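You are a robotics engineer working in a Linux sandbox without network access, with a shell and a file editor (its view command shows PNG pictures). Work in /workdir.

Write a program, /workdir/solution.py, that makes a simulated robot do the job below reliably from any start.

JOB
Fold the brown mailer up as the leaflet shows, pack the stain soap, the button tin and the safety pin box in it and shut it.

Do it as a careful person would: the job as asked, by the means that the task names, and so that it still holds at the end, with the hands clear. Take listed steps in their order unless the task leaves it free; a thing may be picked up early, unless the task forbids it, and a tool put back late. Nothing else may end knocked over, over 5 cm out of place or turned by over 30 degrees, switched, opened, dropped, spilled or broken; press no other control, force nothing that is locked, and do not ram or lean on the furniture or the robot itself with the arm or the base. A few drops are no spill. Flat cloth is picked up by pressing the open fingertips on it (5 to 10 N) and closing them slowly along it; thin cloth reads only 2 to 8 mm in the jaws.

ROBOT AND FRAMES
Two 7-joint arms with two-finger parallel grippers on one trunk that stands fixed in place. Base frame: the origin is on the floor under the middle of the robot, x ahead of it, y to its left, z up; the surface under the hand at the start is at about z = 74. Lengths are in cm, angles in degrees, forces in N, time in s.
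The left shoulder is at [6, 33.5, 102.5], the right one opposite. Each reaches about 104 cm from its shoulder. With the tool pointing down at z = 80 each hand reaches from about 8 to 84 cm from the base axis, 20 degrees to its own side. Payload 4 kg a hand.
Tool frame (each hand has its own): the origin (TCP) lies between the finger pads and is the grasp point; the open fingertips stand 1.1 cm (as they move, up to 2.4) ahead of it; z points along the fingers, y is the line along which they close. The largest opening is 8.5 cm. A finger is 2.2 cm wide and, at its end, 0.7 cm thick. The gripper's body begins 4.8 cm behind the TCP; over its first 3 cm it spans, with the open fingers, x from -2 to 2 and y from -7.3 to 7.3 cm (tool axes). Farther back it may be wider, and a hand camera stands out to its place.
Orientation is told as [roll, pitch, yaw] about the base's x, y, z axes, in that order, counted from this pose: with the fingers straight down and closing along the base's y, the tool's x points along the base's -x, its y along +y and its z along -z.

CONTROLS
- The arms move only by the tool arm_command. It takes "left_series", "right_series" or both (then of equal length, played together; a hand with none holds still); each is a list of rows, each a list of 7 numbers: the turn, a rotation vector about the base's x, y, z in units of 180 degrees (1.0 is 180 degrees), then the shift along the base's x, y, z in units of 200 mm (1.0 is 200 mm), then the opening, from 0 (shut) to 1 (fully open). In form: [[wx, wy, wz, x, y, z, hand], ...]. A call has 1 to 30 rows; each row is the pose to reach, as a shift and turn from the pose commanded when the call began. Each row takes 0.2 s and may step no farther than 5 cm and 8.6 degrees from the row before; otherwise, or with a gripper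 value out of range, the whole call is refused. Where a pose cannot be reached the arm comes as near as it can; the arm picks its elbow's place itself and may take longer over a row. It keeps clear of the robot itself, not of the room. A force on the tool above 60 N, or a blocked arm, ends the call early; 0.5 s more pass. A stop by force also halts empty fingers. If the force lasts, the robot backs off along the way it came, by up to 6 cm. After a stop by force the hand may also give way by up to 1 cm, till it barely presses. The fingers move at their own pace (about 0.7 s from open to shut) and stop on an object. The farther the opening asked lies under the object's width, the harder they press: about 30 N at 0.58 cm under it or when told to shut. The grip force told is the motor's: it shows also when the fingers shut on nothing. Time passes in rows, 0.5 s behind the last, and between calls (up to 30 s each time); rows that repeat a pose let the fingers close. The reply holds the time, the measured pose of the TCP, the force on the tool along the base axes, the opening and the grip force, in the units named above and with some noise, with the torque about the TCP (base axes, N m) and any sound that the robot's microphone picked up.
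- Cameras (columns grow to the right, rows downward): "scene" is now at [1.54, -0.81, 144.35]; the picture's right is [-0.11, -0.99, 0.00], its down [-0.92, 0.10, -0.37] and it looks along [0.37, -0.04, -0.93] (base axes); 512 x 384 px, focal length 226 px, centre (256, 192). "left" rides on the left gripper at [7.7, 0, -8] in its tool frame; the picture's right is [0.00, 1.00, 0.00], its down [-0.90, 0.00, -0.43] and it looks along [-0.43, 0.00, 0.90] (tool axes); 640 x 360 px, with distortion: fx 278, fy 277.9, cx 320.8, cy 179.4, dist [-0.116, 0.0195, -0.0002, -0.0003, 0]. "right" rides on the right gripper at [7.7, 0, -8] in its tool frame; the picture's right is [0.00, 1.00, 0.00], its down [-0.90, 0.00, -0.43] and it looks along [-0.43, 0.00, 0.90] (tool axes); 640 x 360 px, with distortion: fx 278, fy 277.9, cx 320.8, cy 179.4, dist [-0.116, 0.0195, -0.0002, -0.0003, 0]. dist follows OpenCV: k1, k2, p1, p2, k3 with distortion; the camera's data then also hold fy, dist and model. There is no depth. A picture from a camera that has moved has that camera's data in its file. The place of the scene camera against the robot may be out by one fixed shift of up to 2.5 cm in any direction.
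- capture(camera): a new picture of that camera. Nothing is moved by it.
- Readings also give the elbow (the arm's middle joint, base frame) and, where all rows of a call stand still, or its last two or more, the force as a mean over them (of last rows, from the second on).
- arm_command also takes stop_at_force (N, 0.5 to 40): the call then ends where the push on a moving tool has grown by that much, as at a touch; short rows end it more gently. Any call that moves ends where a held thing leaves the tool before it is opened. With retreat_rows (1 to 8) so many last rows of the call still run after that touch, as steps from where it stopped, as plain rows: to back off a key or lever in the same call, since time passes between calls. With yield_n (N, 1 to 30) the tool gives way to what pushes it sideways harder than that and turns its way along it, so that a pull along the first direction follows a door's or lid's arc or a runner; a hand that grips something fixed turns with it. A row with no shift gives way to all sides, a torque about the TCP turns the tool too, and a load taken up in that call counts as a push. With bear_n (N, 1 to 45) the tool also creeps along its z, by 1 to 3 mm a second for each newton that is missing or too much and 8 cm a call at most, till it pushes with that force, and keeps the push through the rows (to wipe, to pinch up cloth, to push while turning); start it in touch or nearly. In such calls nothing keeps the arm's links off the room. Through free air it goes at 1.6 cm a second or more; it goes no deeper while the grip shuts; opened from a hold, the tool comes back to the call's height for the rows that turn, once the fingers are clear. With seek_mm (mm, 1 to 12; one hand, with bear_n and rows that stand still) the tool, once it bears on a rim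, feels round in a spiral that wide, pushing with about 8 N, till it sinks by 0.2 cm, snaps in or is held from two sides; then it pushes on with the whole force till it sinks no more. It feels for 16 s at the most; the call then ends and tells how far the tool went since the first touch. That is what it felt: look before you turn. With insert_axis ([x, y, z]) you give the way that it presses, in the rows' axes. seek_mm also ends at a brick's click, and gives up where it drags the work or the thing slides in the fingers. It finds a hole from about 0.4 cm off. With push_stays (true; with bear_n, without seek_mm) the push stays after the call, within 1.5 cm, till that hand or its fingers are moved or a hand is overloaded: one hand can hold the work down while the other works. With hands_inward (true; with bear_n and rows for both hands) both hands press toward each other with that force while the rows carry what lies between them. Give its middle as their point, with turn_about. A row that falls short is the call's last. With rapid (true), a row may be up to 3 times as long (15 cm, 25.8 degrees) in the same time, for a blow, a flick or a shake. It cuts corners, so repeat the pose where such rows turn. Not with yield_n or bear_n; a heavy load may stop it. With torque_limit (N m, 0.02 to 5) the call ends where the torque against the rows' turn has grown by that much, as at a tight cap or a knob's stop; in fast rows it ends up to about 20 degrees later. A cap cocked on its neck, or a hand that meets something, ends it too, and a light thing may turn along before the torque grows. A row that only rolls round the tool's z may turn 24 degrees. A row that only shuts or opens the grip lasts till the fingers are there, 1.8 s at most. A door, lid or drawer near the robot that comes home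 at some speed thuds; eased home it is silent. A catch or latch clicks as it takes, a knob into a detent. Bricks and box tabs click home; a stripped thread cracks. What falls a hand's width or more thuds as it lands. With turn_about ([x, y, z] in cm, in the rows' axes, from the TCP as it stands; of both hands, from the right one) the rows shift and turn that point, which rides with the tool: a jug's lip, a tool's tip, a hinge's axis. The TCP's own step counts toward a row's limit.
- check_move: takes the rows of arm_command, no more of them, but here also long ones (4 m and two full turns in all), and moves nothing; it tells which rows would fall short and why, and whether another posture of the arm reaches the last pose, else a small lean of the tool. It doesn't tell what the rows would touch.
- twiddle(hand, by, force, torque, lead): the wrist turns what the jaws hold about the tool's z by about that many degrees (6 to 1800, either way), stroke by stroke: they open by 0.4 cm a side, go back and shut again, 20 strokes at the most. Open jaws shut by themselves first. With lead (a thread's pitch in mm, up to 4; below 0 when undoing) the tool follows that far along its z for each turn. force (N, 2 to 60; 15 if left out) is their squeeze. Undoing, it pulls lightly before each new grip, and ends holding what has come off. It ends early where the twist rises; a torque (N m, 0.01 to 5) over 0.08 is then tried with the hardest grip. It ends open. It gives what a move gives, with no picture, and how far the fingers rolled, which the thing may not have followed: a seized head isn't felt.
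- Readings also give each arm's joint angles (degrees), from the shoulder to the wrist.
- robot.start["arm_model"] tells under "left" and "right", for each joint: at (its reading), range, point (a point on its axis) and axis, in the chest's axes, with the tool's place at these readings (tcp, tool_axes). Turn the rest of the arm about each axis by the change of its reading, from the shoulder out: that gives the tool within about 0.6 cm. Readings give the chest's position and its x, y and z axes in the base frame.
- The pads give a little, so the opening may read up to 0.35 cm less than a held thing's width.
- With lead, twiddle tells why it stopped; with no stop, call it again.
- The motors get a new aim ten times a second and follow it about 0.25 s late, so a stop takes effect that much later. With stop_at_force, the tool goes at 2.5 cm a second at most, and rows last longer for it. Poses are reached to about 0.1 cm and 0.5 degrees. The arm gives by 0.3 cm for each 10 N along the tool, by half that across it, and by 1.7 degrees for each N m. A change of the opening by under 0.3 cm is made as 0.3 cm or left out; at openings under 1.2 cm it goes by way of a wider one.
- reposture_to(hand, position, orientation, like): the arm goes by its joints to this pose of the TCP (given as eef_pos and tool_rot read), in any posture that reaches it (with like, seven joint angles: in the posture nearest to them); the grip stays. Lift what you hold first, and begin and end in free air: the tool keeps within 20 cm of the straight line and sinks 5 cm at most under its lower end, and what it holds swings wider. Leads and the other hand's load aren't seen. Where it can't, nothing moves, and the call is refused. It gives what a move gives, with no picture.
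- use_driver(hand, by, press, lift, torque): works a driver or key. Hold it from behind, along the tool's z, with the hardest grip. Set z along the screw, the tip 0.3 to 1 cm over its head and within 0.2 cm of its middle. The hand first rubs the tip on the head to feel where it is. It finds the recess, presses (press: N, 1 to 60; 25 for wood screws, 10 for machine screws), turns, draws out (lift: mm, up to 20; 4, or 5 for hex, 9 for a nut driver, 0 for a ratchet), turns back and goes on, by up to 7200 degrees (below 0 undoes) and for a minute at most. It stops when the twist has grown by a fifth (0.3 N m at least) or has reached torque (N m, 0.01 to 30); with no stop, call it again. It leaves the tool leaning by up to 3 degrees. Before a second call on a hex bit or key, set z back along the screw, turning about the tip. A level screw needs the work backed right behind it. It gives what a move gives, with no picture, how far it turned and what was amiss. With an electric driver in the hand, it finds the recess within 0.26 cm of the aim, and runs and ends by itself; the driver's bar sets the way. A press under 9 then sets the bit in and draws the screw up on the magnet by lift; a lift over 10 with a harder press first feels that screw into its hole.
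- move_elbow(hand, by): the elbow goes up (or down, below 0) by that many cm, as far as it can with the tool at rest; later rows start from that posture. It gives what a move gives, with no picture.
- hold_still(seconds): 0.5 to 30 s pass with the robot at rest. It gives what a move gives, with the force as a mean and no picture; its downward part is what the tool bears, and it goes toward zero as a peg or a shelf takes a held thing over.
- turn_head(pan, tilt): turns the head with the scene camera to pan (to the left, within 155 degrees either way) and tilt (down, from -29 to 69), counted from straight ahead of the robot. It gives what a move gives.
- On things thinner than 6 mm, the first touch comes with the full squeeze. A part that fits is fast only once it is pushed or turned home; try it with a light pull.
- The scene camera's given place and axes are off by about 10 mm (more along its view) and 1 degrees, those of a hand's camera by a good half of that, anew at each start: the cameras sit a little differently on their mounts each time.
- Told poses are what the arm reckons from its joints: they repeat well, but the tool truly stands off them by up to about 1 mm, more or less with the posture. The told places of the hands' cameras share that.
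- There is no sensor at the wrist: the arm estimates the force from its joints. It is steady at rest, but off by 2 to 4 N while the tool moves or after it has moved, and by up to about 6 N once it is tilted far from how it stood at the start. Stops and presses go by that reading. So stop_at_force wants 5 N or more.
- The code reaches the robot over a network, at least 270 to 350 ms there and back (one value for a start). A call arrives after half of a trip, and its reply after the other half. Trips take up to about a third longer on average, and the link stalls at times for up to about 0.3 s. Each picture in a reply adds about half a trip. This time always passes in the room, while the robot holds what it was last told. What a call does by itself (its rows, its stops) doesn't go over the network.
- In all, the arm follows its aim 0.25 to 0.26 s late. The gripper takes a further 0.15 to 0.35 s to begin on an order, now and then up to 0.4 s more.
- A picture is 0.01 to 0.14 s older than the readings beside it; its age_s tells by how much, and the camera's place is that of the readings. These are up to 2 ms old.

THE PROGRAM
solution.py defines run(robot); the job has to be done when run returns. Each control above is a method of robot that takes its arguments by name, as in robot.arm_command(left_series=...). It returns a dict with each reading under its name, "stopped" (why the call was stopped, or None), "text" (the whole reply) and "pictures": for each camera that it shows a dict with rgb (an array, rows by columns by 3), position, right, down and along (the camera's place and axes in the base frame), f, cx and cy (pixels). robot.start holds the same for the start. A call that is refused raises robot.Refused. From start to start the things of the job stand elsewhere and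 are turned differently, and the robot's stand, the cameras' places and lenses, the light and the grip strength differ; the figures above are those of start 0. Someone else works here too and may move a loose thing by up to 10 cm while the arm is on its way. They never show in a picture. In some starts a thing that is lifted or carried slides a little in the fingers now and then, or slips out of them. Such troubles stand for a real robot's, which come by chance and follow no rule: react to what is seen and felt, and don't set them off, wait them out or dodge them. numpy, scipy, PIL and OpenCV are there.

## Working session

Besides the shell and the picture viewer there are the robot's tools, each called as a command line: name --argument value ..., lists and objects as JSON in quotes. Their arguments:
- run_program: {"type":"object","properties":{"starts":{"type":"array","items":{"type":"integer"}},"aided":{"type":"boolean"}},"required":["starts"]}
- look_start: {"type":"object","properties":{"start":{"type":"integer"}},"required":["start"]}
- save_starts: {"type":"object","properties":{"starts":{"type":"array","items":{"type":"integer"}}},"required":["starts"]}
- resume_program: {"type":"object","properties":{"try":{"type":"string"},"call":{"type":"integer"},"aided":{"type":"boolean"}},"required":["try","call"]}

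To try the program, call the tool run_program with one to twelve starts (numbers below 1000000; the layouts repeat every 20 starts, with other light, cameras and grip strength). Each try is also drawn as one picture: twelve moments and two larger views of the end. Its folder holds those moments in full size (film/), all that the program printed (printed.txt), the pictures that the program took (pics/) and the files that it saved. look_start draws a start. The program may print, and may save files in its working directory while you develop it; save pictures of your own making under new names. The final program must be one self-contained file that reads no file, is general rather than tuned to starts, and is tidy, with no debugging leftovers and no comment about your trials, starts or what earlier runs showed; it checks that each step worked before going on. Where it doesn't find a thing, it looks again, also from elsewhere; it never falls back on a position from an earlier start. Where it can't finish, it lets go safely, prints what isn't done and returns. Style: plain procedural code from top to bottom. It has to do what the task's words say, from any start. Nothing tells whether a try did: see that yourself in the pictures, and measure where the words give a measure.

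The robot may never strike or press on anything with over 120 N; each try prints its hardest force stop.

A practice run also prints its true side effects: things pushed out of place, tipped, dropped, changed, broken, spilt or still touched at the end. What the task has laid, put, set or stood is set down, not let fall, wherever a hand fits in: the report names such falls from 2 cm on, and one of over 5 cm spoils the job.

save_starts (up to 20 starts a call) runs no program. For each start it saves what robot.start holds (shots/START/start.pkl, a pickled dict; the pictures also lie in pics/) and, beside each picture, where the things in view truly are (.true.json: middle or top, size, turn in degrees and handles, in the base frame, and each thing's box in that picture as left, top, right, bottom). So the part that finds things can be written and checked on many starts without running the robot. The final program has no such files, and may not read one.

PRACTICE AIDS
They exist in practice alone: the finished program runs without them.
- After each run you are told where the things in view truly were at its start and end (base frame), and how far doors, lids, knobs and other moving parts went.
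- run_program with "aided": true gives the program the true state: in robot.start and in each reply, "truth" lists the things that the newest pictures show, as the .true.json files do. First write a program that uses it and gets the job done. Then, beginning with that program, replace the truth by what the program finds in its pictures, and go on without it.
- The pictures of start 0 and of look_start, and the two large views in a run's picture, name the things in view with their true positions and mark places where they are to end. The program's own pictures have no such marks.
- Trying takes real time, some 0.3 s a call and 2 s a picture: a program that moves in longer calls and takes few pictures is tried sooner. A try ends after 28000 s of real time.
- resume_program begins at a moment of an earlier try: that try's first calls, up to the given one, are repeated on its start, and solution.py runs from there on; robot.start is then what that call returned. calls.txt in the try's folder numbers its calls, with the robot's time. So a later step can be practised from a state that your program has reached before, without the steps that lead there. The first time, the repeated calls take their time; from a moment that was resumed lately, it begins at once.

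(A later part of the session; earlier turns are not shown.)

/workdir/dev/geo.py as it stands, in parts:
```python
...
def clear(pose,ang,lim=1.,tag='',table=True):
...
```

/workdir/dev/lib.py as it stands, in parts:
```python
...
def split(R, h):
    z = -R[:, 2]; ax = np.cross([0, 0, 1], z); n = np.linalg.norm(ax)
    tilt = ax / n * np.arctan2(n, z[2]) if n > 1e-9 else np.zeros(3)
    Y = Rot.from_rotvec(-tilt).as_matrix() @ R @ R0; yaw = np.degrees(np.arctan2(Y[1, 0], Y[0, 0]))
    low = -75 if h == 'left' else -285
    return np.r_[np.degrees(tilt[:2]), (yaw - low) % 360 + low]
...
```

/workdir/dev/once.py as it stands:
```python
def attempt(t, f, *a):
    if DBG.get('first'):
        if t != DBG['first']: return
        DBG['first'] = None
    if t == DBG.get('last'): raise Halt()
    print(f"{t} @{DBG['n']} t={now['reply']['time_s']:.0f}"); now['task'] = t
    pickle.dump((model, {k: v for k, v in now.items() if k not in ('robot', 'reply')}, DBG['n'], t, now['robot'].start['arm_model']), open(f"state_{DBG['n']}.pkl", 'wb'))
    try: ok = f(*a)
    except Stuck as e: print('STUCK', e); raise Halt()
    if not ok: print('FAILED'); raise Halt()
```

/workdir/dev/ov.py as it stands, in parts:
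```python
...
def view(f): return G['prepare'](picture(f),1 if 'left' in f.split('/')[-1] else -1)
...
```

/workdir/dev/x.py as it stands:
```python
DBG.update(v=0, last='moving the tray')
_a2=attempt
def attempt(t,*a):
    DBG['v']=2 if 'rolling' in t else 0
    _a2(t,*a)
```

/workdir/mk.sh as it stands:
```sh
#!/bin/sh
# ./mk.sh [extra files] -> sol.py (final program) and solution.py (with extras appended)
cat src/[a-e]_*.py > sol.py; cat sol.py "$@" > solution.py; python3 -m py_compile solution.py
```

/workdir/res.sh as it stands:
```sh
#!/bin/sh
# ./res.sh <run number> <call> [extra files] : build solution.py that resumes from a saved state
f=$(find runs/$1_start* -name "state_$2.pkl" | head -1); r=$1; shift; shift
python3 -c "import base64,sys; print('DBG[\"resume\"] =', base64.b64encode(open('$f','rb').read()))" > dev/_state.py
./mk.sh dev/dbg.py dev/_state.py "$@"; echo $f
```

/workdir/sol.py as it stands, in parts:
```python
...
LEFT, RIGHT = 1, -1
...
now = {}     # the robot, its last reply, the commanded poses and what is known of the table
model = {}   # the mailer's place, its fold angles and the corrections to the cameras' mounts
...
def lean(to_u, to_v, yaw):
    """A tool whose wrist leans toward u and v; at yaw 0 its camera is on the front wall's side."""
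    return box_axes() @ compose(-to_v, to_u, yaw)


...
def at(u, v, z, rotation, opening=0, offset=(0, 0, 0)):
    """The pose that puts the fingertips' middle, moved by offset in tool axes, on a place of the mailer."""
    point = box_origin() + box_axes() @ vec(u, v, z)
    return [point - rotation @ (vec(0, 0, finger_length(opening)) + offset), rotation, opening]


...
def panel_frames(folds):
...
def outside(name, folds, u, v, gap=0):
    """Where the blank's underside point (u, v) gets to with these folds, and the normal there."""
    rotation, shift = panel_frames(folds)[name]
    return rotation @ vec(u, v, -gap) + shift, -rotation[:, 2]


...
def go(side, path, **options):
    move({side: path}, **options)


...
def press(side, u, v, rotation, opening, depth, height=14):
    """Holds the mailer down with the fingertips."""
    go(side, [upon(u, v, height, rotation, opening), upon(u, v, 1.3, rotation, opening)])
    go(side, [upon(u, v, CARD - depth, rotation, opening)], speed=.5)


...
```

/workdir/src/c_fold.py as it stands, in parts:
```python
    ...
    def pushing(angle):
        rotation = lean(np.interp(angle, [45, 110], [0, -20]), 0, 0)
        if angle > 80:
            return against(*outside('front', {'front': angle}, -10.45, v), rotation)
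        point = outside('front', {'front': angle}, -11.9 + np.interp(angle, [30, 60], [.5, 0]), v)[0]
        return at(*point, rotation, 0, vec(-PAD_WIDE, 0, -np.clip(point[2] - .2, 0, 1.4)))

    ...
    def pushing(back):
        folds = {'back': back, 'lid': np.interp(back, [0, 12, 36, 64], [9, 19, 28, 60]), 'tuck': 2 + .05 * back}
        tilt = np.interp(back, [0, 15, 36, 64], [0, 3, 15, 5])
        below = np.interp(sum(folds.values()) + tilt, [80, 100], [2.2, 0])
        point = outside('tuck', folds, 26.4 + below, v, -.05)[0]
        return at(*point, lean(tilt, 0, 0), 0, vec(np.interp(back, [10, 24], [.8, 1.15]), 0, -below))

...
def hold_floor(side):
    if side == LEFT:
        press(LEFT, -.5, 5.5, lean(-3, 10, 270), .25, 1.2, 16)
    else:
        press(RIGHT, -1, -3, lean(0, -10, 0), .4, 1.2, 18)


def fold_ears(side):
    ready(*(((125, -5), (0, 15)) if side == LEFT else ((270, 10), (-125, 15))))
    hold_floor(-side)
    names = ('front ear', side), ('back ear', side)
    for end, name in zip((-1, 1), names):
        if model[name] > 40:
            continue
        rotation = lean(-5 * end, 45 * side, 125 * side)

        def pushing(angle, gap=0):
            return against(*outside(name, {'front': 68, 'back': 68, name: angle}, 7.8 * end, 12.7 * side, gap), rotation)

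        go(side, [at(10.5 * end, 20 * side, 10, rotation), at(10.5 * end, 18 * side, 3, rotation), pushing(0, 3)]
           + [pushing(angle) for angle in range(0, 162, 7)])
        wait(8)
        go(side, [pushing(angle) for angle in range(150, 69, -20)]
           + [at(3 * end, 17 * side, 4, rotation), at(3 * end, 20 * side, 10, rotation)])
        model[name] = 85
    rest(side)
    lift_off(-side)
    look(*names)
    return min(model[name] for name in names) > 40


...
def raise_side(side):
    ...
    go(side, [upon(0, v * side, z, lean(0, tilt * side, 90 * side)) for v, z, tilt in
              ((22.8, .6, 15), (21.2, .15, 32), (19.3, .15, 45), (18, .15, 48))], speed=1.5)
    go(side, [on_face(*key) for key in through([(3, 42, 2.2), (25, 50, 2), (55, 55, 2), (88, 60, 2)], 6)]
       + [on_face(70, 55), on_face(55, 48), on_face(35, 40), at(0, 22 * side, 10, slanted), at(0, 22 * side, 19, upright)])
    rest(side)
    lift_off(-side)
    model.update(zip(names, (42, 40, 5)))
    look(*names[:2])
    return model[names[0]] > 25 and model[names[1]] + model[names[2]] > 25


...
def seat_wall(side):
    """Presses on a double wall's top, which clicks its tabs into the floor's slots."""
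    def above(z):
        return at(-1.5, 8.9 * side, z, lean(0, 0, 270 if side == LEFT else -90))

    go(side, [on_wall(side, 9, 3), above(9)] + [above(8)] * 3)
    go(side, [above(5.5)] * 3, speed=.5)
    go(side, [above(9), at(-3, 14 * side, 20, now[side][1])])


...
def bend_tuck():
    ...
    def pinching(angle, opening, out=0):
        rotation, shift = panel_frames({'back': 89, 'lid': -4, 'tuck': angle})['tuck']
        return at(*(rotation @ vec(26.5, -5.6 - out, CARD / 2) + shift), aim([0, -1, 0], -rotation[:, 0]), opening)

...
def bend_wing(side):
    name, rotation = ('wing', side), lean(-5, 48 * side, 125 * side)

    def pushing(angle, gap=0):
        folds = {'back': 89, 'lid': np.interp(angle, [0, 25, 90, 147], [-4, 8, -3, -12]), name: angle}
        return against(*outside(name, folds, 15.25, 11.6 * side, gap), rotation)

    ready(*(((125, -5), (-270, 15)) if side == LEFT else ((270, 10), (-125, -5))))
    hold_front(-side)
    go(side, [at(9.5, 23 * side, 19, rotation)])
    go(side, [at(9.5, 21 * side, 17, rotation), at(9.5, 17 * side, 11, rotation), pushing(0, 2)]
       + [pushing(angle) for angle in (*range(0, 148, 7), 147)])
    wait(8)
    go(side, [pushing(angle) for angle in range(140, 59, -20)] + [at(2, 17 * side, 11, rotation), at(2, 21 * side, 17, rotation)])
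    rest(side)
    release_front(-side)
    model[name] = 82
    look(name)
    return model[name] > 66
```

resume_program --try "069_start2" --call 236 --aided true

```text
start 2: the program ran to its end; ended at 1042 s after 187 calls; force stops 0; side effects: none; picture: runs/071_start2/film.png
truly, at the start (base frame, cm): brown mailer middle [46.0, 11.9, 74.1], turned -116.0 degrees; stain soap middle [47.5, -25.9, 75.7], turned -120.0 degrees; brown mailer inside top [46.4, 11.7, 74.3], turned -116.0 degrees; button tin middle [40.1, -20.8, 75.7], turned -124.0 degrees; safety pin box middle [54.6, -30.7, 75.7], turned -129.0 degrees; goods board middle [47.5, -25.9, 74.4], turned -124.0 degrees; brown mailer back wall middle [53.9, 8.0, 74.1], turned to -0.0 degrees (shut 90.0, open 0.0); brown mailer left back ear middle [58.9, 18.4, 74.1], turned to 0.0 degrees (shut 90.0, open 0.0); brown mailer lid middle [61.7, 4.2, 74.1], turned to -0.0 degrees (shut 90.0, open 0.0); brown mailer left outer wall middle [51.6, 23.1, 74.1], turned to -0.0 degrees (shut 90.0, open 0.0); brown mailer left lid wing middle [66.4, 13.6, 74.1], turned to 0.0 degrees (shut 90.0, open 0.0); brown mailer right back ear middle [48.7, -2.2, 74.1], turned to 0.0 degrees (shut 90.0, open 0.0); brown mailer left wall top middle [53.1, 26.2, 74.1], turned to 0.0 degrees (shut 90.0, open 0.0); brown mailer front wall middle [38.2, 15.8, 74.1], turned to 0.0 degrees (shut 90.0, open 0.0); brown mailer right outer wall middle [40.5, 0.7, 74.1], turned to -0.0 degrees (shut 90.0, open 0.0); brown mailer right lid wing middle [57.0, -5.3, 74.1], turned to 0.0 degrees (shut 90.0, open 0.0)
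truly, at the end (base frame, cm): brown mailer middle [43.1, 13.9, 74.1], turned -86.0 degrees; stain soap middle [47.5, -25.9, 75.7], turned -120.0 degrees; brown mailer inside top [43.5, 13.9, 74.3], turned -86.0 degrees; button tin middle [40.1, -20.8, 75.7], turned -124.0 degrees; safety pin box middle [54.6, -30.7, 75.7], turned -129.0 degrees; brown mailer left lid wing middle [49.7, 24.9, 85.7], turned to 0.0 degrees (shut 90.0, open 0.0); brown mailer right lid wing middle [51.3, 3.9, 85.7], turned to 0.0 degrees (shut 90.0, open 0.0); brown mailer right wall top middle [43.7, 4.9, 80.5], turned to 85.7 degrees (shut 90.0, open 0.0); brown mailer left wall top middle [42.4, 22.9, 80.5], turned to 90.3 degrees (shut 90.0, open 0.0); brown mailer right outer wall middle [43.8, 4.6, 77.3], turned to 89.6 degrees (shut 90.0, open 0.0); brown mailer left outer wall middle [42.4, 23.2, 77.3], turned to 89.6 degrees (shut 90.0, open 0.0); brown mailer right inner wall middle [43.7, 5.3, 77.4], turned to 93.6 degrees (shut 90.0, open 0.0); brown mailer left inner wall middle [42.4, 22.5, 77.3], turned to 89.1 degrees (shut 90.0, open 0.0); brown mailer right back ear middle [46.9, 5.2, 77.2], turned to 89.5 degrees (shut 90.0, open 0.0); brown mailer left front ear middle [39.2, 22.7, 77.2], turned to 89.7 degrees (shut 90.0, open 0.0); brown mailer tuck flap middle [53.0, 14.6, 93.5], turned to 1.0 degrees (shut 90.0, open 0.0)
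truly, parts that move: brown mailer back wall turns from 90 (shut) to 0 (open) degrees: -0 at the start, -0 to 138.1 on the way, 89.2 at the end; brown mailer left back ear turns from 90 (shut) to 0 (open) degrees: 0 at the start, -6.6 to 169.1 on the way, 89.8 at the end; brown mailer lid turns from 90 (shut) to 0 (open) degrees: -0 at the start, -36.5 to 26.6 on the way, -17.4 at the end; brown mailer left outer wall turns from 90 (shut) to 0 (open) degrees: -0 at the start, -0.1 to 90.5 on the way, 89.6 at the end; brown mailer left lid wing turns from 90 (shut) to 0 (open) degrees: 0 at the start, 0 to 0 on the way, 0 at the end; brown mailer right back ear turns from 90 (shut) to 0 (open) degrees: 0 at the start, -6.6 to 159.3 on the way, 89.5 at the end; brown mailer left wall top turns from 90 (shut) to 0 (open) degrees: 0 at the start, 0 to 98.9 on the way, 90.3 at the end; brown mailer front wall turns from 90 (shut) to 0 (open) degrees: 0 at the start, 0 to 135.5 on the way, 89.3 at the end
]-0
    363 r[-0.02 -7.96  1.36]F[ 0 -2 -1] lfe=107 lbe=111 rt=77 ri=102 box[0.1 0.7]-0
    365 l[0.01 9.03 6.04]F[ 1  0 -3] lfe=96 lbe=101 rt=78 ri=101 box[0.  0.7]1
    366 l[-0.02  8.98 18.13]F[ 1  0 -1] 
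    367 l[ 0.01 22.08 19.83]F[2 1 0] 
    369 r[-1.53 -8.88  8.14]F[ 1 -1  0] F=83 B=87 box[0.  0.7]1
   [370] None heard: click, click
    371 r[-1.4  -8.81  6.61]F[-3 -3 19] B=88 rfe=91 rbe=91 ro=90 rt=84 ri=95 box[0.  0.7]1
    372 r[ -2.96 -13.97  19.96]F[ 1 -1 -1] 
    373 r[ -0.02 -21.93  19.72]F[1 0 0] 
  [375] 43.1 14.1 3.2 err -0.05 0.16 0.2 sh0.95 lbe=100(86) lt=38(26) rfe=90 ro=90 rt=85 ri=94 | F87 B85 L-13 lt26 rfe90 ro92 rt88 ri92
rolling the left wall @375 t=963
    376 l[ 0.03 21.98 20.97]F[0 0 0] r[  0.03 -22.01  20.99]F[ 1 -1  0] 
    380 r[ 0.03 -8.82  3.48]F[0 0 4] F=87 rfe=90 rbe=90 ro=90 rt=86 ri=94 box[0.1 0.1]-0
    381 l[-2.07 22.16 22.64]F[ 0  0 -1] 
    383 l[-0.45 21.9   6.01]F[0 0 0] lo=31 box[0.1 0.1]-0
    385 l[-0.52 14.26  6.63]F[1 3 0] lbe=100 lo=57 lt=60 li=4 box[-0.1  0. ]-0
    387 l[-0.48 10.93  5.97]F[0 2 3] lo=76 lt=77 li=8 box[-0.1  0. ]-0
    389 l[-0.55  8.39  5.38]F[0 3 1] lo=90 lt=82 box[-0.1  0. ]-0
    391 l[-0.49  7.34  4.33]F[-1  1  2] lbe=99 lt=97 li=11 box[0. 0.]-0
    393 l[-0.54  7.36  3.54]F[-1  2  3] lfe=94 lbe=94 lo=90 lt=98 li=26 box[0. 0.]-0
    395 l[-0.52  7.72  3.02]F[-2  1  2] lfe=93 lbe=93 li=40 box[0. 0.]-0
    397 l[-0.51  8.26  2.42]F[ 1 -1  0] lfe=91 lbe=91 li=60 box[0. 0.]-0
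    399 l[-0.47  8.28  2.3 ]F[ 1 -1  0]  box[0. 0.]-0
    401 l[-0.51  7.92  1.08]F[0 2 0] lfe=90 lbe=90 lo=90 lt=99 li=58 box[0. 0.]-0
    403 l[-0.52  8.17  1.27]F[ 0 -1  0] lo=90 lt=94 li=68 box[0. 0.]-0
    405 l[-0.5   8.66  1.33]F[ 1 -2 -1] lfe=89 lbe=89 lt=78 li=92 box[0.1 0.1]-0
    407 l[-0.51  9.01  1.42]F[ 0 -2 -1] lo=90 lt=70 li=109 box[0. 0.]-0
    409 l[-0.52  9.06  1.38]F[ 0  0 -1] lt=71 box[0. 0.]-0
    411 l[-0.48  7.99  1.35]F[0 2 0] lt=79 li=100 box[0. 0.]-0
   [412] None heard: click, click
    413 r[-0.   -8.94  3.21]F[ 1 -1  0] F=89 lt=80 li=100 rt=86 box[ 0.  -0.3]1
    414 r[ 0.07 -8.99 15.35]F[ 1 -1  1] 
    415 r[ -0.   -21.98  19.96]F[ 0 -1  0] 
    417 l[-1.52  9.    8.08]F[1 0 1] B=89 T=1 box[ 0.  -0.3]1
    419 l[-1.46  8.88  6.54]F[-4  0 28] lt=91 li=89 box[ 0.  -0.3]1
    420 l[-3.04 14.06 19.99]F[ 0 -1 -1] 
    421 l[ 0.   22.01 19.76]F[ 1 -1 -1] 
  [423] 43.1 13.8 4.6 err 0.00 -0.15 0.6 sh0.96 lfe=90 lo=90 lt=90 li=89 rbe=90 | F90 B88 lfe90 lbe90 lo90 lt88 li92 ro89
end @423 t=1041
```

```bash
cd /workdir; head -34 runs/071_start2/printed.txt | cut -c1-180
```

```text
folding the left ears @236 t=602
  [255] 42.4 13.6 3.3 err -0.11 -0.02 0.3 sh0.96 lfe=96(87) lbe=101(84) | F62 B62 L-12 lfe87 lbe84
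folding the right ears @255 t=675
  [274] 42.5 13.6 3.1 err -0.07 0.01 0.1 sh0.96 lbe=100(85) rfe=93(83) rbe=94(89) | B66 lfe90 rfe83 rbe89
raising the right wall @274 t=741
  [294] 42.8 13.9 3.3 err -0.10 -0.11 0.3 sh0.96 lbe=100(86) rfe=92(83) ro=37 rt=36 | lfe94 ro37 rt34 ri3
raising the left wall @294 t=800
  [316] 43.1 13.2 2.3 err -0.00 -0.07 0.3 sh0.94 lo=33 lt=38(25) rfe=79 ro=34 | B68 L-15 lbe86 lo34 lt25 li5 ro35
rolling the right wall @316 t=874
    317 l[ 0.06 22.05 21.01]F[ 0  2 -1] r[  0.   -22.04  20.97]F[0 1 1] 
    321 l[-0.02  9.3   7.93]F[1 0 0] F=61 B=69 L=-17 lfe=95 lbe=100 lo=33 lt=38 li=1 rbe=94 ri=1 box[0.  0.1]-0
    323 l[0.09 9.28 6.4 ]F[ 1 -2  7] F=64 box[0.  0.1]-0
    325 l[0.05 9.11 6.51]F[3 0 6] F=70 B=77 lfe=98 lbe=103 box[0.  0.1]-0
    327 l[0.16 9.   6.2 ]F[3 0 6] F=77 B=82 lfe=99 lbe=104 box[0.  0.1]-0
    329 r[ -0.03 -22.34   6.36]F[ 0 -1  1] ro=34 rt=36 box[0.  0.1]-0
    331 l[0.16 8.99 5.98]F[2 0 6] r[  0.06 -14.22   6.46]F[ 1 -2  0] rfe=80 ro=60 rt=51 ri=3 box[0.  0.1]-0
    333 l[0.12 8.96 5.76]F[ 2 -1  7] rfe=83 box[0.  0.1]-0
    335 l[0.06 8.94 5.34]F[ 2 -1  7] lbe=104 rfe=87 box[0.  0.1]-0
    337 l[-0.    8.96  4.89]F[ 2 -2  6] rfe=88 box[0.  0.1]-0
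    339 l[0.1  8.93 5.24]F[ 1 -1  5]  box[0.  0.1]-0
    341 r[  0.03 -10.94   5.94]F[ 1 -2  2] ro=79 rt=70 ri=6 box[0.  0.1]-0
    343 r[ 0.   -8.46  5.34]F[ 2 -2  3] rfe=90 ro=90 rt=79 ri=8 box[0.  0.1]-0
    345 r[-0.02 -7.29  4.29]F[0 0 2] rbe=91 ro=90 rt=95 ri=11 box[0.  0.1]-0
    347 r[ 0.06 -7.22  3.51]F[1 0 2] B=86 rbe=91 rt=98 ri=25 box[0.  0.1]-0
    349 r[-0.01 -7.54  2.96]F[1 0 2] F=87 rfe=89 rbe=90 ri=38 box[0.  0.1]-0
    351 r[ 0.03 -8.2   2.46]F[ 2 -1  0] ri=59 box[0.  0.1]-0
    353 r[-0.01 -7.79  1.05]F[ 1 -1  0] lfe=100 lbe=104 box[0.1 0.2]-0
    355 r[ 0.05 -8.12  1.14]F[1 2 0] rt=95 ri=67 box[0.1 0.1]-0
    357 r[ 0.04 -8.7   1.24]F[ 1 -3  0] lfe=96 lbe=100 rt=80 ri=89 box[ 0.1 -0.2]-0
    359 r[-0.01 -9.02  1.42]F[ 1 -3 -2] lfe=97 lbe=102 ro=90 rt=69 ri=109 box[-0.  -0.1]-0
    361 r[ 0.02 -8.91  1.46]F[ 1  0 -3] lfe=100 lbe=105 rt=71 box[0.1 0.1]-0
    363 r[-0.02 -7.96  1.36]F[ 0 -2 -1] lfe=107 lbe=111 rt=77 ri=102 box[0.1 0.7]-0
    365 l[0.01 9.03 6.04]F[ 1  0 -3] lfe=96 lbe=101 rt=78 ri=101 box[0.  0.7]1
    366 l[-0.02  8.98 18.13]F[ 1  0 -1] 
```

```bash
cd /workdir; python3 - <<'E'
from dev.ed import *
sub(C,"range(0, 162, 7)])","range(0, 146, 5)])")
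sub(C,"range(150, 69, -20)]","range(135, 69, -20)]")
sub(C,"press(RIGHT, -1, -3, lean(0, -10, 0), .4, 1.2, 18)","press(RIGHT, -.5, -2.5, lean(0, -10, 0), .3, 1.2, 18)")
sub(C,"model[names[1]] + model[names[2]] > 25","model[names[1]] + model[names[2]] > 15")
sub(C,"panel_frames({'back': 89, 'lid': -4, 'tuck': angle})","panel_frames({**model, 'tuck': angle})")
sub(C,"folds = {'back': 89, 'lid': np.interp(angle, [0, 25, 90, 147], [-4, 8, -3, -12]), name: angle}","folds = {**model, 'lid': model['lid'] + np.interp(angle, [0, 25, 90, 147], [0, 12, 1, -8]), name: angle}")
sub(C,"""    go(side, [at(9.5, 23 * side, 19, rotation)])
    go(side, [at(9.5, 21 * side, 17, rotation), at(9.5, 17 * side, 11, rotation), pushing(0, 2)]
""","""    u = outside('lid', model, 15.25, 0)[0][0] + 3.5
    go(side, [at(u, 23 * side, 19, rotation), at(u, 21 * side, 17, rotation), at(u, 17 * side, 11, rotation), pushing(0, 2)]
""")
E
echo "DBG.update(v=2)" > dev/x.py; ./res.sh 071 423 dev/once.py dev/x.py
```

```text
runs/071_start2/state_423.pkl
```

resume_program --try "071_start2" --call 423 --aided true

```text
start 2: the program ran to its end; ended at 1226 s after 74 calls; force stops 1, the hardest at 67 N; side effects: none; picture: runs/072_start2/film.png
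truly, at the start (base frame, cm): brown mailer middle [46.0, 11.9, 74.1], turned -116.0 degrees; stain soap middle [47.5, -25.9, 75.7], turned -120.0 degrees; brown mailer inside top [46.4, 11.7, 74.3], turned -116.0 degrees; button tin middle [40.1, -20.8, 75.7], turned -124.0 degrees; safety pin box middle [54.6, -30.7, 75.7], turned -129.0 degrees; goods board middle [47.5, -25.9, 74.4], turned -124.0 degrees; brown mailer back wall middle [53.9, 8.0, 74.1], turned to -0.0 degrees (shut 90.0, open 0.0); brown mailer left back ear middle [58.9, 18.4, 74.1], turned to 0.0 degrees (shut 90.0, open 0.0); brown mailer lid middle [61.7, 4.2, 74.1], turned to -0.0 degrees (shut 90.0, open 0.0); brown mailer left outer wall middle [51.6, 23.1, 74.1], turned to -0.0 degrees (shut 90.0, open 0.0); brown mailer left lid wing middle [66.4, 13.6, 74.1], turned to 0.0 degrees (shut 90.0, open 0.0); brown mailer right back ear middle [48.7, -2.2, 74.1], turned to 0.0 degrees (shut 90.0, open 0.0); brown mailer left wall top middle [53.1, 26.2, 74.1], turned to 0.0 degrees (shut 90.0, open 0.0); brown mailer front wall middle [38.2, 15.8, 74.1], turned to 0.0 degrees (shut 90.0, open 0.0); brown mailer right outer wall middle [40.5, 0.7, 74.1], turned to -0.0 degrees (shut 90.0, open 0.0); brown mailer right lid wing middle [57.0, -5.3, 74.1], turned to 0.0 degrees (shut 90.0, open 0.0)
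truly, at the end (base frame, cm): brown mailer middle [42.5, 10.3, 74.1], turned -89.0 degrees; stain soap middle [47.5, -25.9, 75.7], turned -120.0 degrees; brown mailer inside top [42.9, 10.4, 74.3], turned -89.0 degrees; button tin middle [40.1, -20.8, 75.7], turned -124.0 degrees; safety pin box middle [54.6, -30.7, 75.7], turned -129.0 degrees; brown mailer left lid wing middle [47.5, 18.7, 86.4], turned to 89.2 degrees (shut 90.0, open 0.0); brown mailer right lid wing middle [47.9, 2.1, 86.4], turned to 86.7 degrees (shut 90.0, open 0.0); brown mailer left wall top middle [42.3, 19.4, 80.4], turned to 90.6 degrees (shut 90.0, open 0.0); brown mailer right wall top middle [42.7, 1.3, 80.4], turned to 92.0 degrees (shut 90.0, open 0.0); brown mailer left outer wall middle [42.3, 19.7, 77.3], turned to 89.6 degrees (shut 90.0, open 0.0); brown mailer right outer wall middle [42.7, 1.0, 77.3], turned to 89.6 degrees (shut 90.0, open 0.0); brown mailer left inner wall middle [42.3, 19.0, 77.3], turned to 88.7 degrees (shut 90.0, open 0.0); brown mailer right inner wall middle [42.6, 1.7, 77.3], turned to 87.3 degrees (shut 90.0, open 0.0); brown mailer left front ear middle [39.1, 19.3, 77.2], turned to 89.5 degrees (shut 90.0, open 0.0); brown mailer tuck flap middle [49.3, 10.5, 92.5], turned to 73.1 degrees (shut 90.0, open 0.0); brown mailer right back ear middle [45.8, 1.4, 77.2], turned to 89.5 degrees (shut 90.0, open 0.0)
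truly, parts that move: brown mailer back wall turns from 90 (shut) to 0 (open) degrees: -0 at the start, -0 to 89.4 on the way, 89.4 at the end; brown mailer left back ear turns from 90 (shut) to 0 (open) degrees: 0 at the start, -1 to 169.1 on the way, 89.5 at the end; brown mailer lid turns from 90 (shut) to 0 (open) degrees: -0 at the start, -18.2 to -0 on the way, -17.5 at the end; brown mailer left outer wall turns from 90 (shut) to 0 (open) degrees: -0 at the start, -0.1 to 90.5 on the way, 89.6 at the end; brown mailer left lid wing turns from 90 (shut) to 0 (open) degrees: 0 at the start, 0 to 150.8 on the way, 89.2 at the end; brown mailer right back ear turns from 90 (shut) to 0 (open) degrees: 0 at the start, -1 to 159.3 on the way, 89.5 at the end; brown mailer left wall top turns from 90 (shut) to 0 (open) degrees: 0 at the start, 0 to 98.9 on the way, 90.6 at the end; brown mailer front wall turns from 90 (shut) to 0 (open) degrees: 0 at the start, 0 to 90.5 on the way, 90.1 at the end
.16]F[ 0  2 -1]  box[-0.1  0.3]0
    434 l[-5.72  3.99  3.16]F[ 0  2 -1]  box[0.  0.3]0
    435 l[-5.73  5.73 15.08]F[3 0 0] 
    436 l[ 0.01 22.02 19.8 ]F[ 1 -2 -1] 
  [438] 42.8 10.1 0.2 err -0.17 -0.18 0.2 sh0.95 B=89 L=-18 lfe=90 lbe=90 lo=90 lt=91 li=89 rbe=90 ro=90 rt=92(88) ri=87(92) | F92 B89 L-17 lfe90 lbe90 lo89 lt88 li92 rfe90 rbe90 ro88 rt88 ri92
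bending the tuck @438 t=1062
    439 l[ 0.04 22.05 20.98]F[ 1  0 -1] r[  0.04 -22.05  20.97]F[ 1 -1  0] 
    442 l[-5.75  4.17  4.39]F[ 0 -1  0] rbe=90 box[0.2 0.2]-0
    444 l[-5.73  4.03  3.23]F[ 0 -1  0]  box[-0.   0.2]-0
    445 r[  6.55 -22.21  20.32]F[1 0 0] 
    446 r[ 10.25 -21.63  20.25]F[0 0 0] 
    447 r[10.17 -5.74 20.3 ]F[ 2  0 -1] 
    448 r[10.26 -5.64 20.32]F[ 1  0 -1] 
    449 r[ 6.13 -5.58 14.84]F[-1  2  0] 
    450 r[ 6.23 -5.62 18.97]F[ 1  1 -1] 
    451 r[  2.48 -19.82  20.23]F[0 0 0] 
    452 r[  0.04 -22.01  22.02]F[ 1 -2  0] 
    453 r[  0.02 -22.03  19.84]F[ 2 -1  0] 
    455 l[-5.75  4.01  3.17]F[1 1 0] L=-18 box[-0.   0.2]-0
    456 l[-5.74  5.67 15.07]F[ 0  0 -1] 
    457 l[ 0.05 22.04 19.8 ]F[ 0 -2 -1] 
  [459] 42.7 10.0 0.8 err -0.11 -0.26 0.8 sh0.88 T=73 rw=-12(0) | B87 L-14 T72
bending the right wing @459 t=1130
    460 l[-0.01 21.99 20.99]F[1 1 0] r[ -0.01 -21.99  21.  ]F[ 1 -1  0] 
    462 l[-5.77  4.12  4.41]F[ 1 -1  0]  box[0.1 0.3]-1
    464 l[-5.76  4.01  3.25]F[ 1 -1  0]  box[-0.1  0.3]0
    466 r[ 3.31 -7.65 10.97]F[ 0 -3 -1] L=-15 rw=122 box[0.1 0.5]1
    468 r[ 4.48 -5.78  9.83]F[-1 -2 -1] L=-18 rw=146 box[0.  0.5]1
    470 r[  2.12 -20.89  16.99]F[ 0 -2 -1] 
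    471 r[  0.04 -22.05  19.68]F[0 0 0] 
    473 l[-5.75  3.99  3.19]F[1 0 0]  box[-0.1  0.3]0
    474 l[-5.75  5.7  15.05]F[2 0 0] 
    475 l[ 0.1  22.06 19.73]F[-1  0  1] 
  [477] 42.6 10.2 1.4 err -0.03 -0.12 0.4 sh0.94 rw=87 | B89 L-17 ro93 rw84
bending the left wing @477 t=1173
    478 l[ 0.05 21.99 21.03]F[ 2 -1 -2] r[ -0.03 -21.98  21.03]F[ 1 -1  0] 
    482 r[-5.75 -4.18  4.32]F[ 1  0 -1] rw=87 box[0.  0.1]-0
    484 r[-5.74 -4.03  3.15]F[ 1 -1 -1]  box[-0.1  0.2]-0
    486 l[ 3.26  7.63 10.97]F[-1  5 -2] L=-16 lw=127 box[0. 0.]-1
    488 l[4.32 5.74 9.83]F[-1  3  0] L=-17 lw=150 box[0. 0.]-1
    490 l[ 1.99 21.03 16.95]F[ 2 -1  0] 
    491 l[ 0.05 22.04 19.82]F[ 2  0 -2] 
    493 r[-5.75 -4.02  3.13]F[ 2 -1 -1]  box[-0.1  0.1]-0
    494 r[-5.76 -5.73 15.06]F[ 1 -1 -1] 
    495 r[  0.02 -22.03  19.77]F[ 1 -1 -1] 
  [497] 42.5 10.2 1.9 err -0.00 -0.15 0.9 sh0.95 lw=89(77) | F89 lw77
end @497 t=1224
```

```bash
cd /workdir; head -14 runs/072_start2/printed.txt | cut -c1-220; grep -n "stopped" runs/072_start2/printed.txt | cut -c1-200; grep -n "force stops" -r runs/071_start2/printed.txt; cat src/c_fold.py | sed -n '/^def hold_front/,$p'
```

```text
moving the tray @423 t=1036
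    424 l[ 0.03 21.99 20.95]F[2 0 0] r[  0.2  -20.82  25.13]F[ 2 -1  0] 
    428 l[-5.73  4.15  4.39]F[ 1  0 -1] F=89 B=89 L=-18 lfe=90 lbe=90 lo=90 lt=91 li=88 rfe=90 ro=90 rt=92 ri=87 box[-0.1  0.1]-2
    430 l[-5.69  4.02  3.22]F[ 1  0 -1] F=90 box[-0.1  0.3]-1
    432 l[-5.73  3.99  3.16]F[ 0  2 -1]  box[-0.1  0.3]0
    434 l[-5.72  3.99  3.16]F[ 0  2 -1]  box[0.  0.3]0
    435 l[-5.73  5.73 15.08]F[3 0 0] 
    436 l[ 0.01 22.02 19.8 ]F[ 1 -2 -1] 
  [438] 42.8 10.1 0.2 err -0.17 -0.18 0.2 sh0.95 B=89 L=-18 lfe=90 lbe=90 lo=90 lt=91 li=89 rbe=90 ro=90 rt=92(88) ri=87(92) | F92 B89 L-17 lfe90 lbe90 lo89 lt88 li92 rfe90 rbe90 ro88 rt88 ri92
bending the tuck @438 t=1062
    439 l[ 0.04 22.05 20.98]F[ 1  0 -1] r[  0.04 -22.05  20.97]F[ 1 -1  0] 
    442 l[-5.75  4.17  4.39]F[ 0 -1  0] rbe=90 box[0.2 0.2]-0
    444 l[-5.73  4.03  3.23]F[ 0 -1  0]  box[-0.   0.2]-0
    445 r[  6.55 -22.21  20.32]F[1 0 0] 
def hold_front(side):
    """Pinches the front wall."""
    rotation = lean(0, 8 * side, 270 * side)
    go(side, [at(-5.75, 4 * side, 13, rotation, .3), at(-5.75, 4 * side, 3.2, rotation, .3)])
    if not .03 < grip(side, 0) < .6:
        raise Stuck('the front wall is not in the fingers')


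def release_front(side):
    grip(side, 2.5)
    go(side, [drawn_back(now[side], 12)])
    rest(side)


def bring_tray(x):
    """Slides the folded tray, by its front wall, to where both hands reach it well."""
    goal = vec(x, best_place(x, (-14, 30)), 0)
    if np.any(abs(goal - vec(model['x'], model['y'], model['yaw'])) > (2.5, 2.5, 5)):
        ready((270, 10), (-240, 10))
        hold_front(LEFT)
        model.update(zip(('x', 'y', 'yaw'), goal))
        go(LEFT, [at(-5.75, 4, 3.2, lean(0, 8, 270))], speed=1)
        release_front(LEFT)
        look()
    return True


def bend_tuck():
    """Pinches the tuck from the side and rolls it over."""
    def pinching(angle, opening, out=0):
        rotation, shift = panel_frames({**model, 'tuck': angle})['tuck']
        return at(*(rotation @ vec(26.5, -5.6 - out, CARD / 2) + shift), aim([0, -1, 0], -rotation[:, 0]), opening)

    start = max(model['tuck'], 0)
    ready((270, 10), (0, 10))
    hold_front(LEFT)
    go(RIGHT, [pinching(start, .4, 16)])
    go(RIGHT, [pinching(start, .4, 10), pinching(start, .4)])
    grip(RIGHT, 0)
    go(RIGHT, [pinching(angle, 0) for angle in (*np.linspace(start, 142, 28), 142, *np.linspace(142, 72, 10))])
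    go(RIGHT, [pinching(72, .25)] * 4 + [pinching(72, .25, 12), at(0, -22, 22, lean(0, 0, 0), .4)])
    rest(RIGHT)
    release_front(LEFT)
    model['tuck'] = 72
    look('tuck')
    return model['tuck'] > 50


def bend_wing(side):
    name, rotation = ('wing', side), lean(-5, 48 * side, 125 * side)

    def pushing(angle, gap=0):
        folds = {**model, 'lid': model['lid'] + np.interp(angle, [0, 25, 90, 147], [0, 12, 1, -8]), name: angle}
        return against(*outside(name, folds, 15.25, 11.6 * side, gap), rotation)

    ready(*(((125, -5), (-270, 15)) if side == LEFT else ((270, 10), (-125, -5))))
    hold_front(-side)
    u = outside('lid', model, 15.25, 0)[0][0] + 3.5
    go(side, [at(u, 23 * side, 19, rotation), at(u, 21 * side, 17, rotation), at(u, 17 * side, 11, rotation), pushing(0, 2)]
       + [pushing(angle) for angle in (*range(0, 148, 7), 147)])
    wait(8)
    go(side, [pushing(angle) for angle in range(140, 59, -20)] + [at(2, 17 * side, 11, rotation), at(2, 21 * side, 17, rotation)])
    rest(side)
    release_front(-side)
    model[name] = 82
    look(name)
    return model[name] > 66
```

```bash
cd /workdir; sed -n 420,432p runs/072_start2/calls.txt | tr '\n' ';'; echo; grep -v "arm_command$\|capture$" runs/072_start2/calls.txt | tail -12 | tr '\n' ';'; ls runs/072_start2/film; python3 - <<'E'
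import cv2,glob,numpy as np
fs=sorted(glob.glob('runs/072_start2/film/*.png'))[:12]
ims=[cv2.putText(cv2.resize(cv2.imread(f),(400,300),interpolation=cv2.INTER_AREA),f.split('/')[-1][:-4],(5,20),0,.6,(0,0,255),2) for f in fs]
cv2.imwrite('v/m.png',np.vstack([np.hstack(ims[i:i+4]) for i in (0,4,8)]))
E
```

```text
420 1033.2 s arm_command;421 1035.0 s arm_command;422 1035.3 s capture;423 1035.8 s capture;424 1038.2 s arm_command;425 1044.6 s reposture_to;426 1047.8 s reposture_to;427 1050.4 s arm_command;428 1050.7 s capture;429 1053.2 s arm_command;430 1053.6 s capture;431 1055.3 s arm_command;432 1055.7 s capture;
297 816.3 s reposture_to;318 885.6 s reposture_to;319 888.5 s reposture_to;377 973.0 s reposture_to;378 974.6 s reposture_to;425 1044.6 s reposture_to;426 1047.8 s reposture_to;440 1073.5 s reposture_to;469 1158.2 s hold_still;479 1183.2 s reposture_to;480 1186.7 s reposture_to;489 1210.6 s hold_still;00_602s.png
01_712s.png
02_790s.png
03_930s.png
04_1031s.png
05_1056s.png
06_1076s.png
07_1137s.png
08_1147s.png
09_1190s.png
10_1200s.png
11_1226s.png
```

View /workdir/runs/072_start2/film.png

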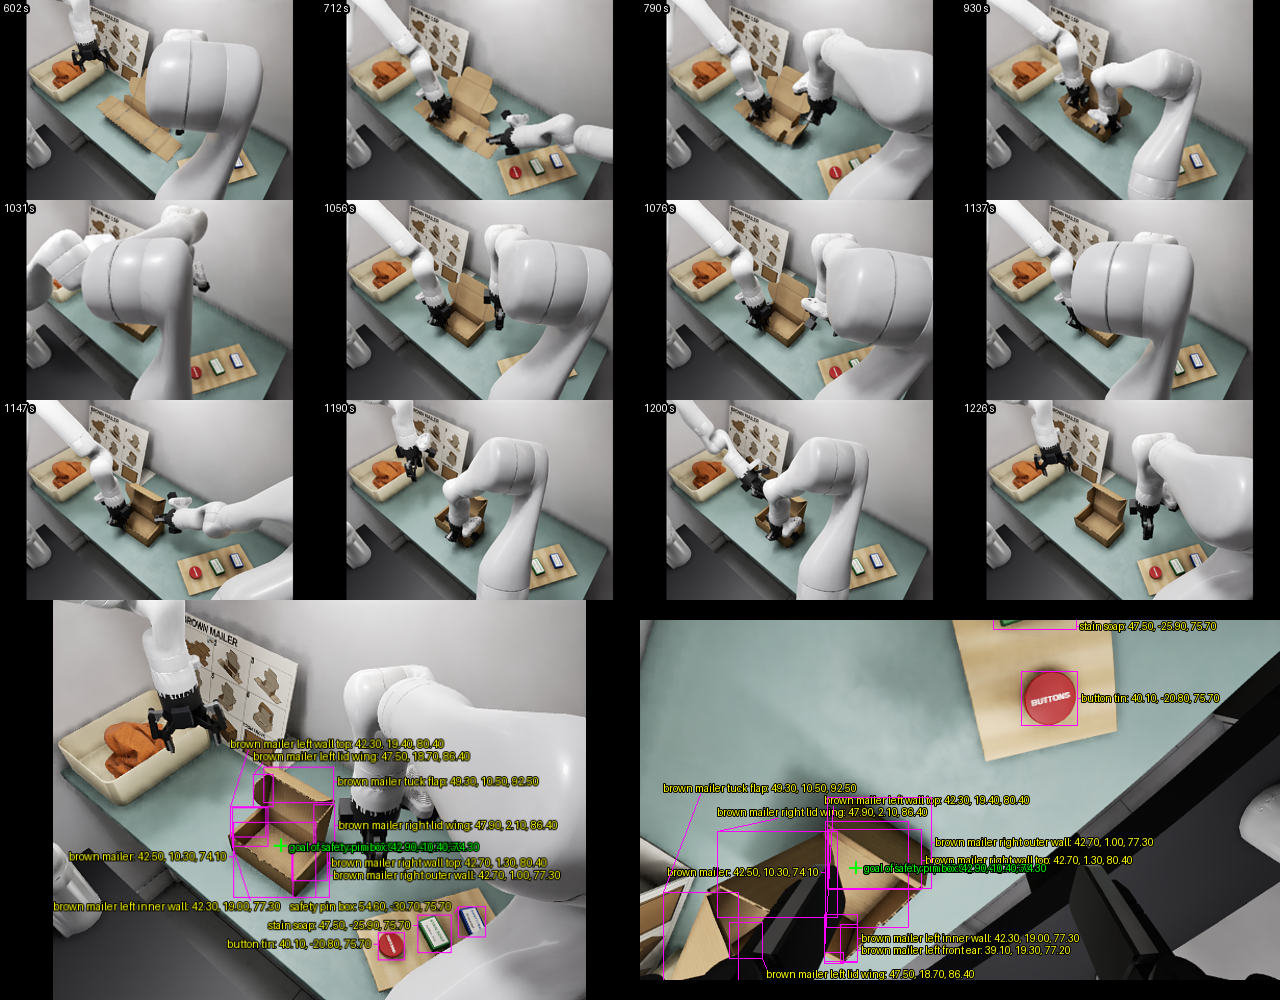

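```bash
cd /workdir
python3 - <<'E'
from dev.ed import *
sub(C,"go(side, [above(5.5)] * 3, speed=.5)","go(side, [above(5.75)] * 3, speed=.4)")
E
./mk.sh; python3 - <<'E'
from dev.ov import *
ims=[];pts=[]
for n in range(20):
    now.clear()
    f=f'shots/{n}/pics/000_right.png'
    if not glob.glob(f): f=glob.glob(f'shots/{n}/pics/*right.png')[0]
    v=view(f); T={t['name']:t for t in json.load(open(f[:-4]+'.true.json'))['things']}
    model.update({('mount',-1,k):0 for k in range(7)})
    row=[]
    for name in('stain soap','button tin','safety pin box'):
        if name not in T: continue
        p=G['project'](v,model,np.array(T[name]['centre'])).astype(int)
        if min(p)<35 or p[1]>410 or p[0]>760: continue
        t=v['tint'][p[1]-30:p[1]+30,p[0]-30:p[0]+30].reshape(-1,3); rgb=v['rgb'][p[1]-30:p[1]+30,p[0]-30:p[0]+30].reshape(-1,3)
        k={'stain soap':-t[:,0]-t[:,2],'button tin':t[:,0],'safety pin box':t[:,2]-t[:,0]}[name]; o=np.argsort(-k)[50:200]
        row.append(f"{name[:3]} {np.median(t[o],0)[[0,2]].round(2)} {np.median(rgb[o].max(1)):.0f}")
    if n<12: print(n,*row)
for f in ['runs/064_start0/pics/108_right.png','runs/064_start0/pics/000_scene.png']: pass
now.clear(); v=view('shots/0/pics/000_left.png') if glob.glob('shots/0/pics/000_left.png') else None
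t=v['tint'][v['rgb'].max(2)>60]; o=np.argsort(-t[:,0])[100:1500]; print('reddest left', np.median(t[o],0), np.percentile(t[o,2],[5,95]))
E
```

```text
0 sta [-0.31 -0.42] 140 but [0.73 0.01] 201 saf [-0.17  0.31] 151
1 sta [-0.21 -0.4 ] 121 but [0.96 0.  ] 185 saf [-0.1  0.3] 129
2 sta [-0.48 -0.54] 87 saf [-0.28  0.43] 128
3 sta [-0.35 -0.47] 94 but [ 1.3  -0.01] 175 saf [-0.13  0.24] 164
4 sta [-0.44 -0.55] 112 but [ 0.64 -0.01] 200 saf [-0.33  0.53] 114
5 sta [-0.29 -0.42] 110 but [0.99 0.02] 196 saf [-0.11  0.33] 134
6 sta [-0.29 -0.44] 107 but [1.49 0.01] 135 saf [-0.16  0.37] 123
7 sta [-0.48 -0.73] 54 but [ 1.52 -0.01] 136 saf [-0.41  0.67] 27
8 sta [-0.5  -0.62] 80 but [ 1.46 -0.  ] 157 saf [-0.31  0.56] 52
9 sta [-0.44 -0.53] 105 but [ 0.69 -0.11] 142 saf [-0.28  0.51] 134
10 sta [-0.37 -0.54] 90 but [ 1.76 -0.07] 136 saf [-0.12  0.27] 139
11 sta [-0.52 -0.67] 74 but [ 0.74 -0.01] 183 saf [-0.3   0.54] 85
reddest left [ 1.5627732   0.         -0.00583721] [-0.59868943  0.02858014]
```

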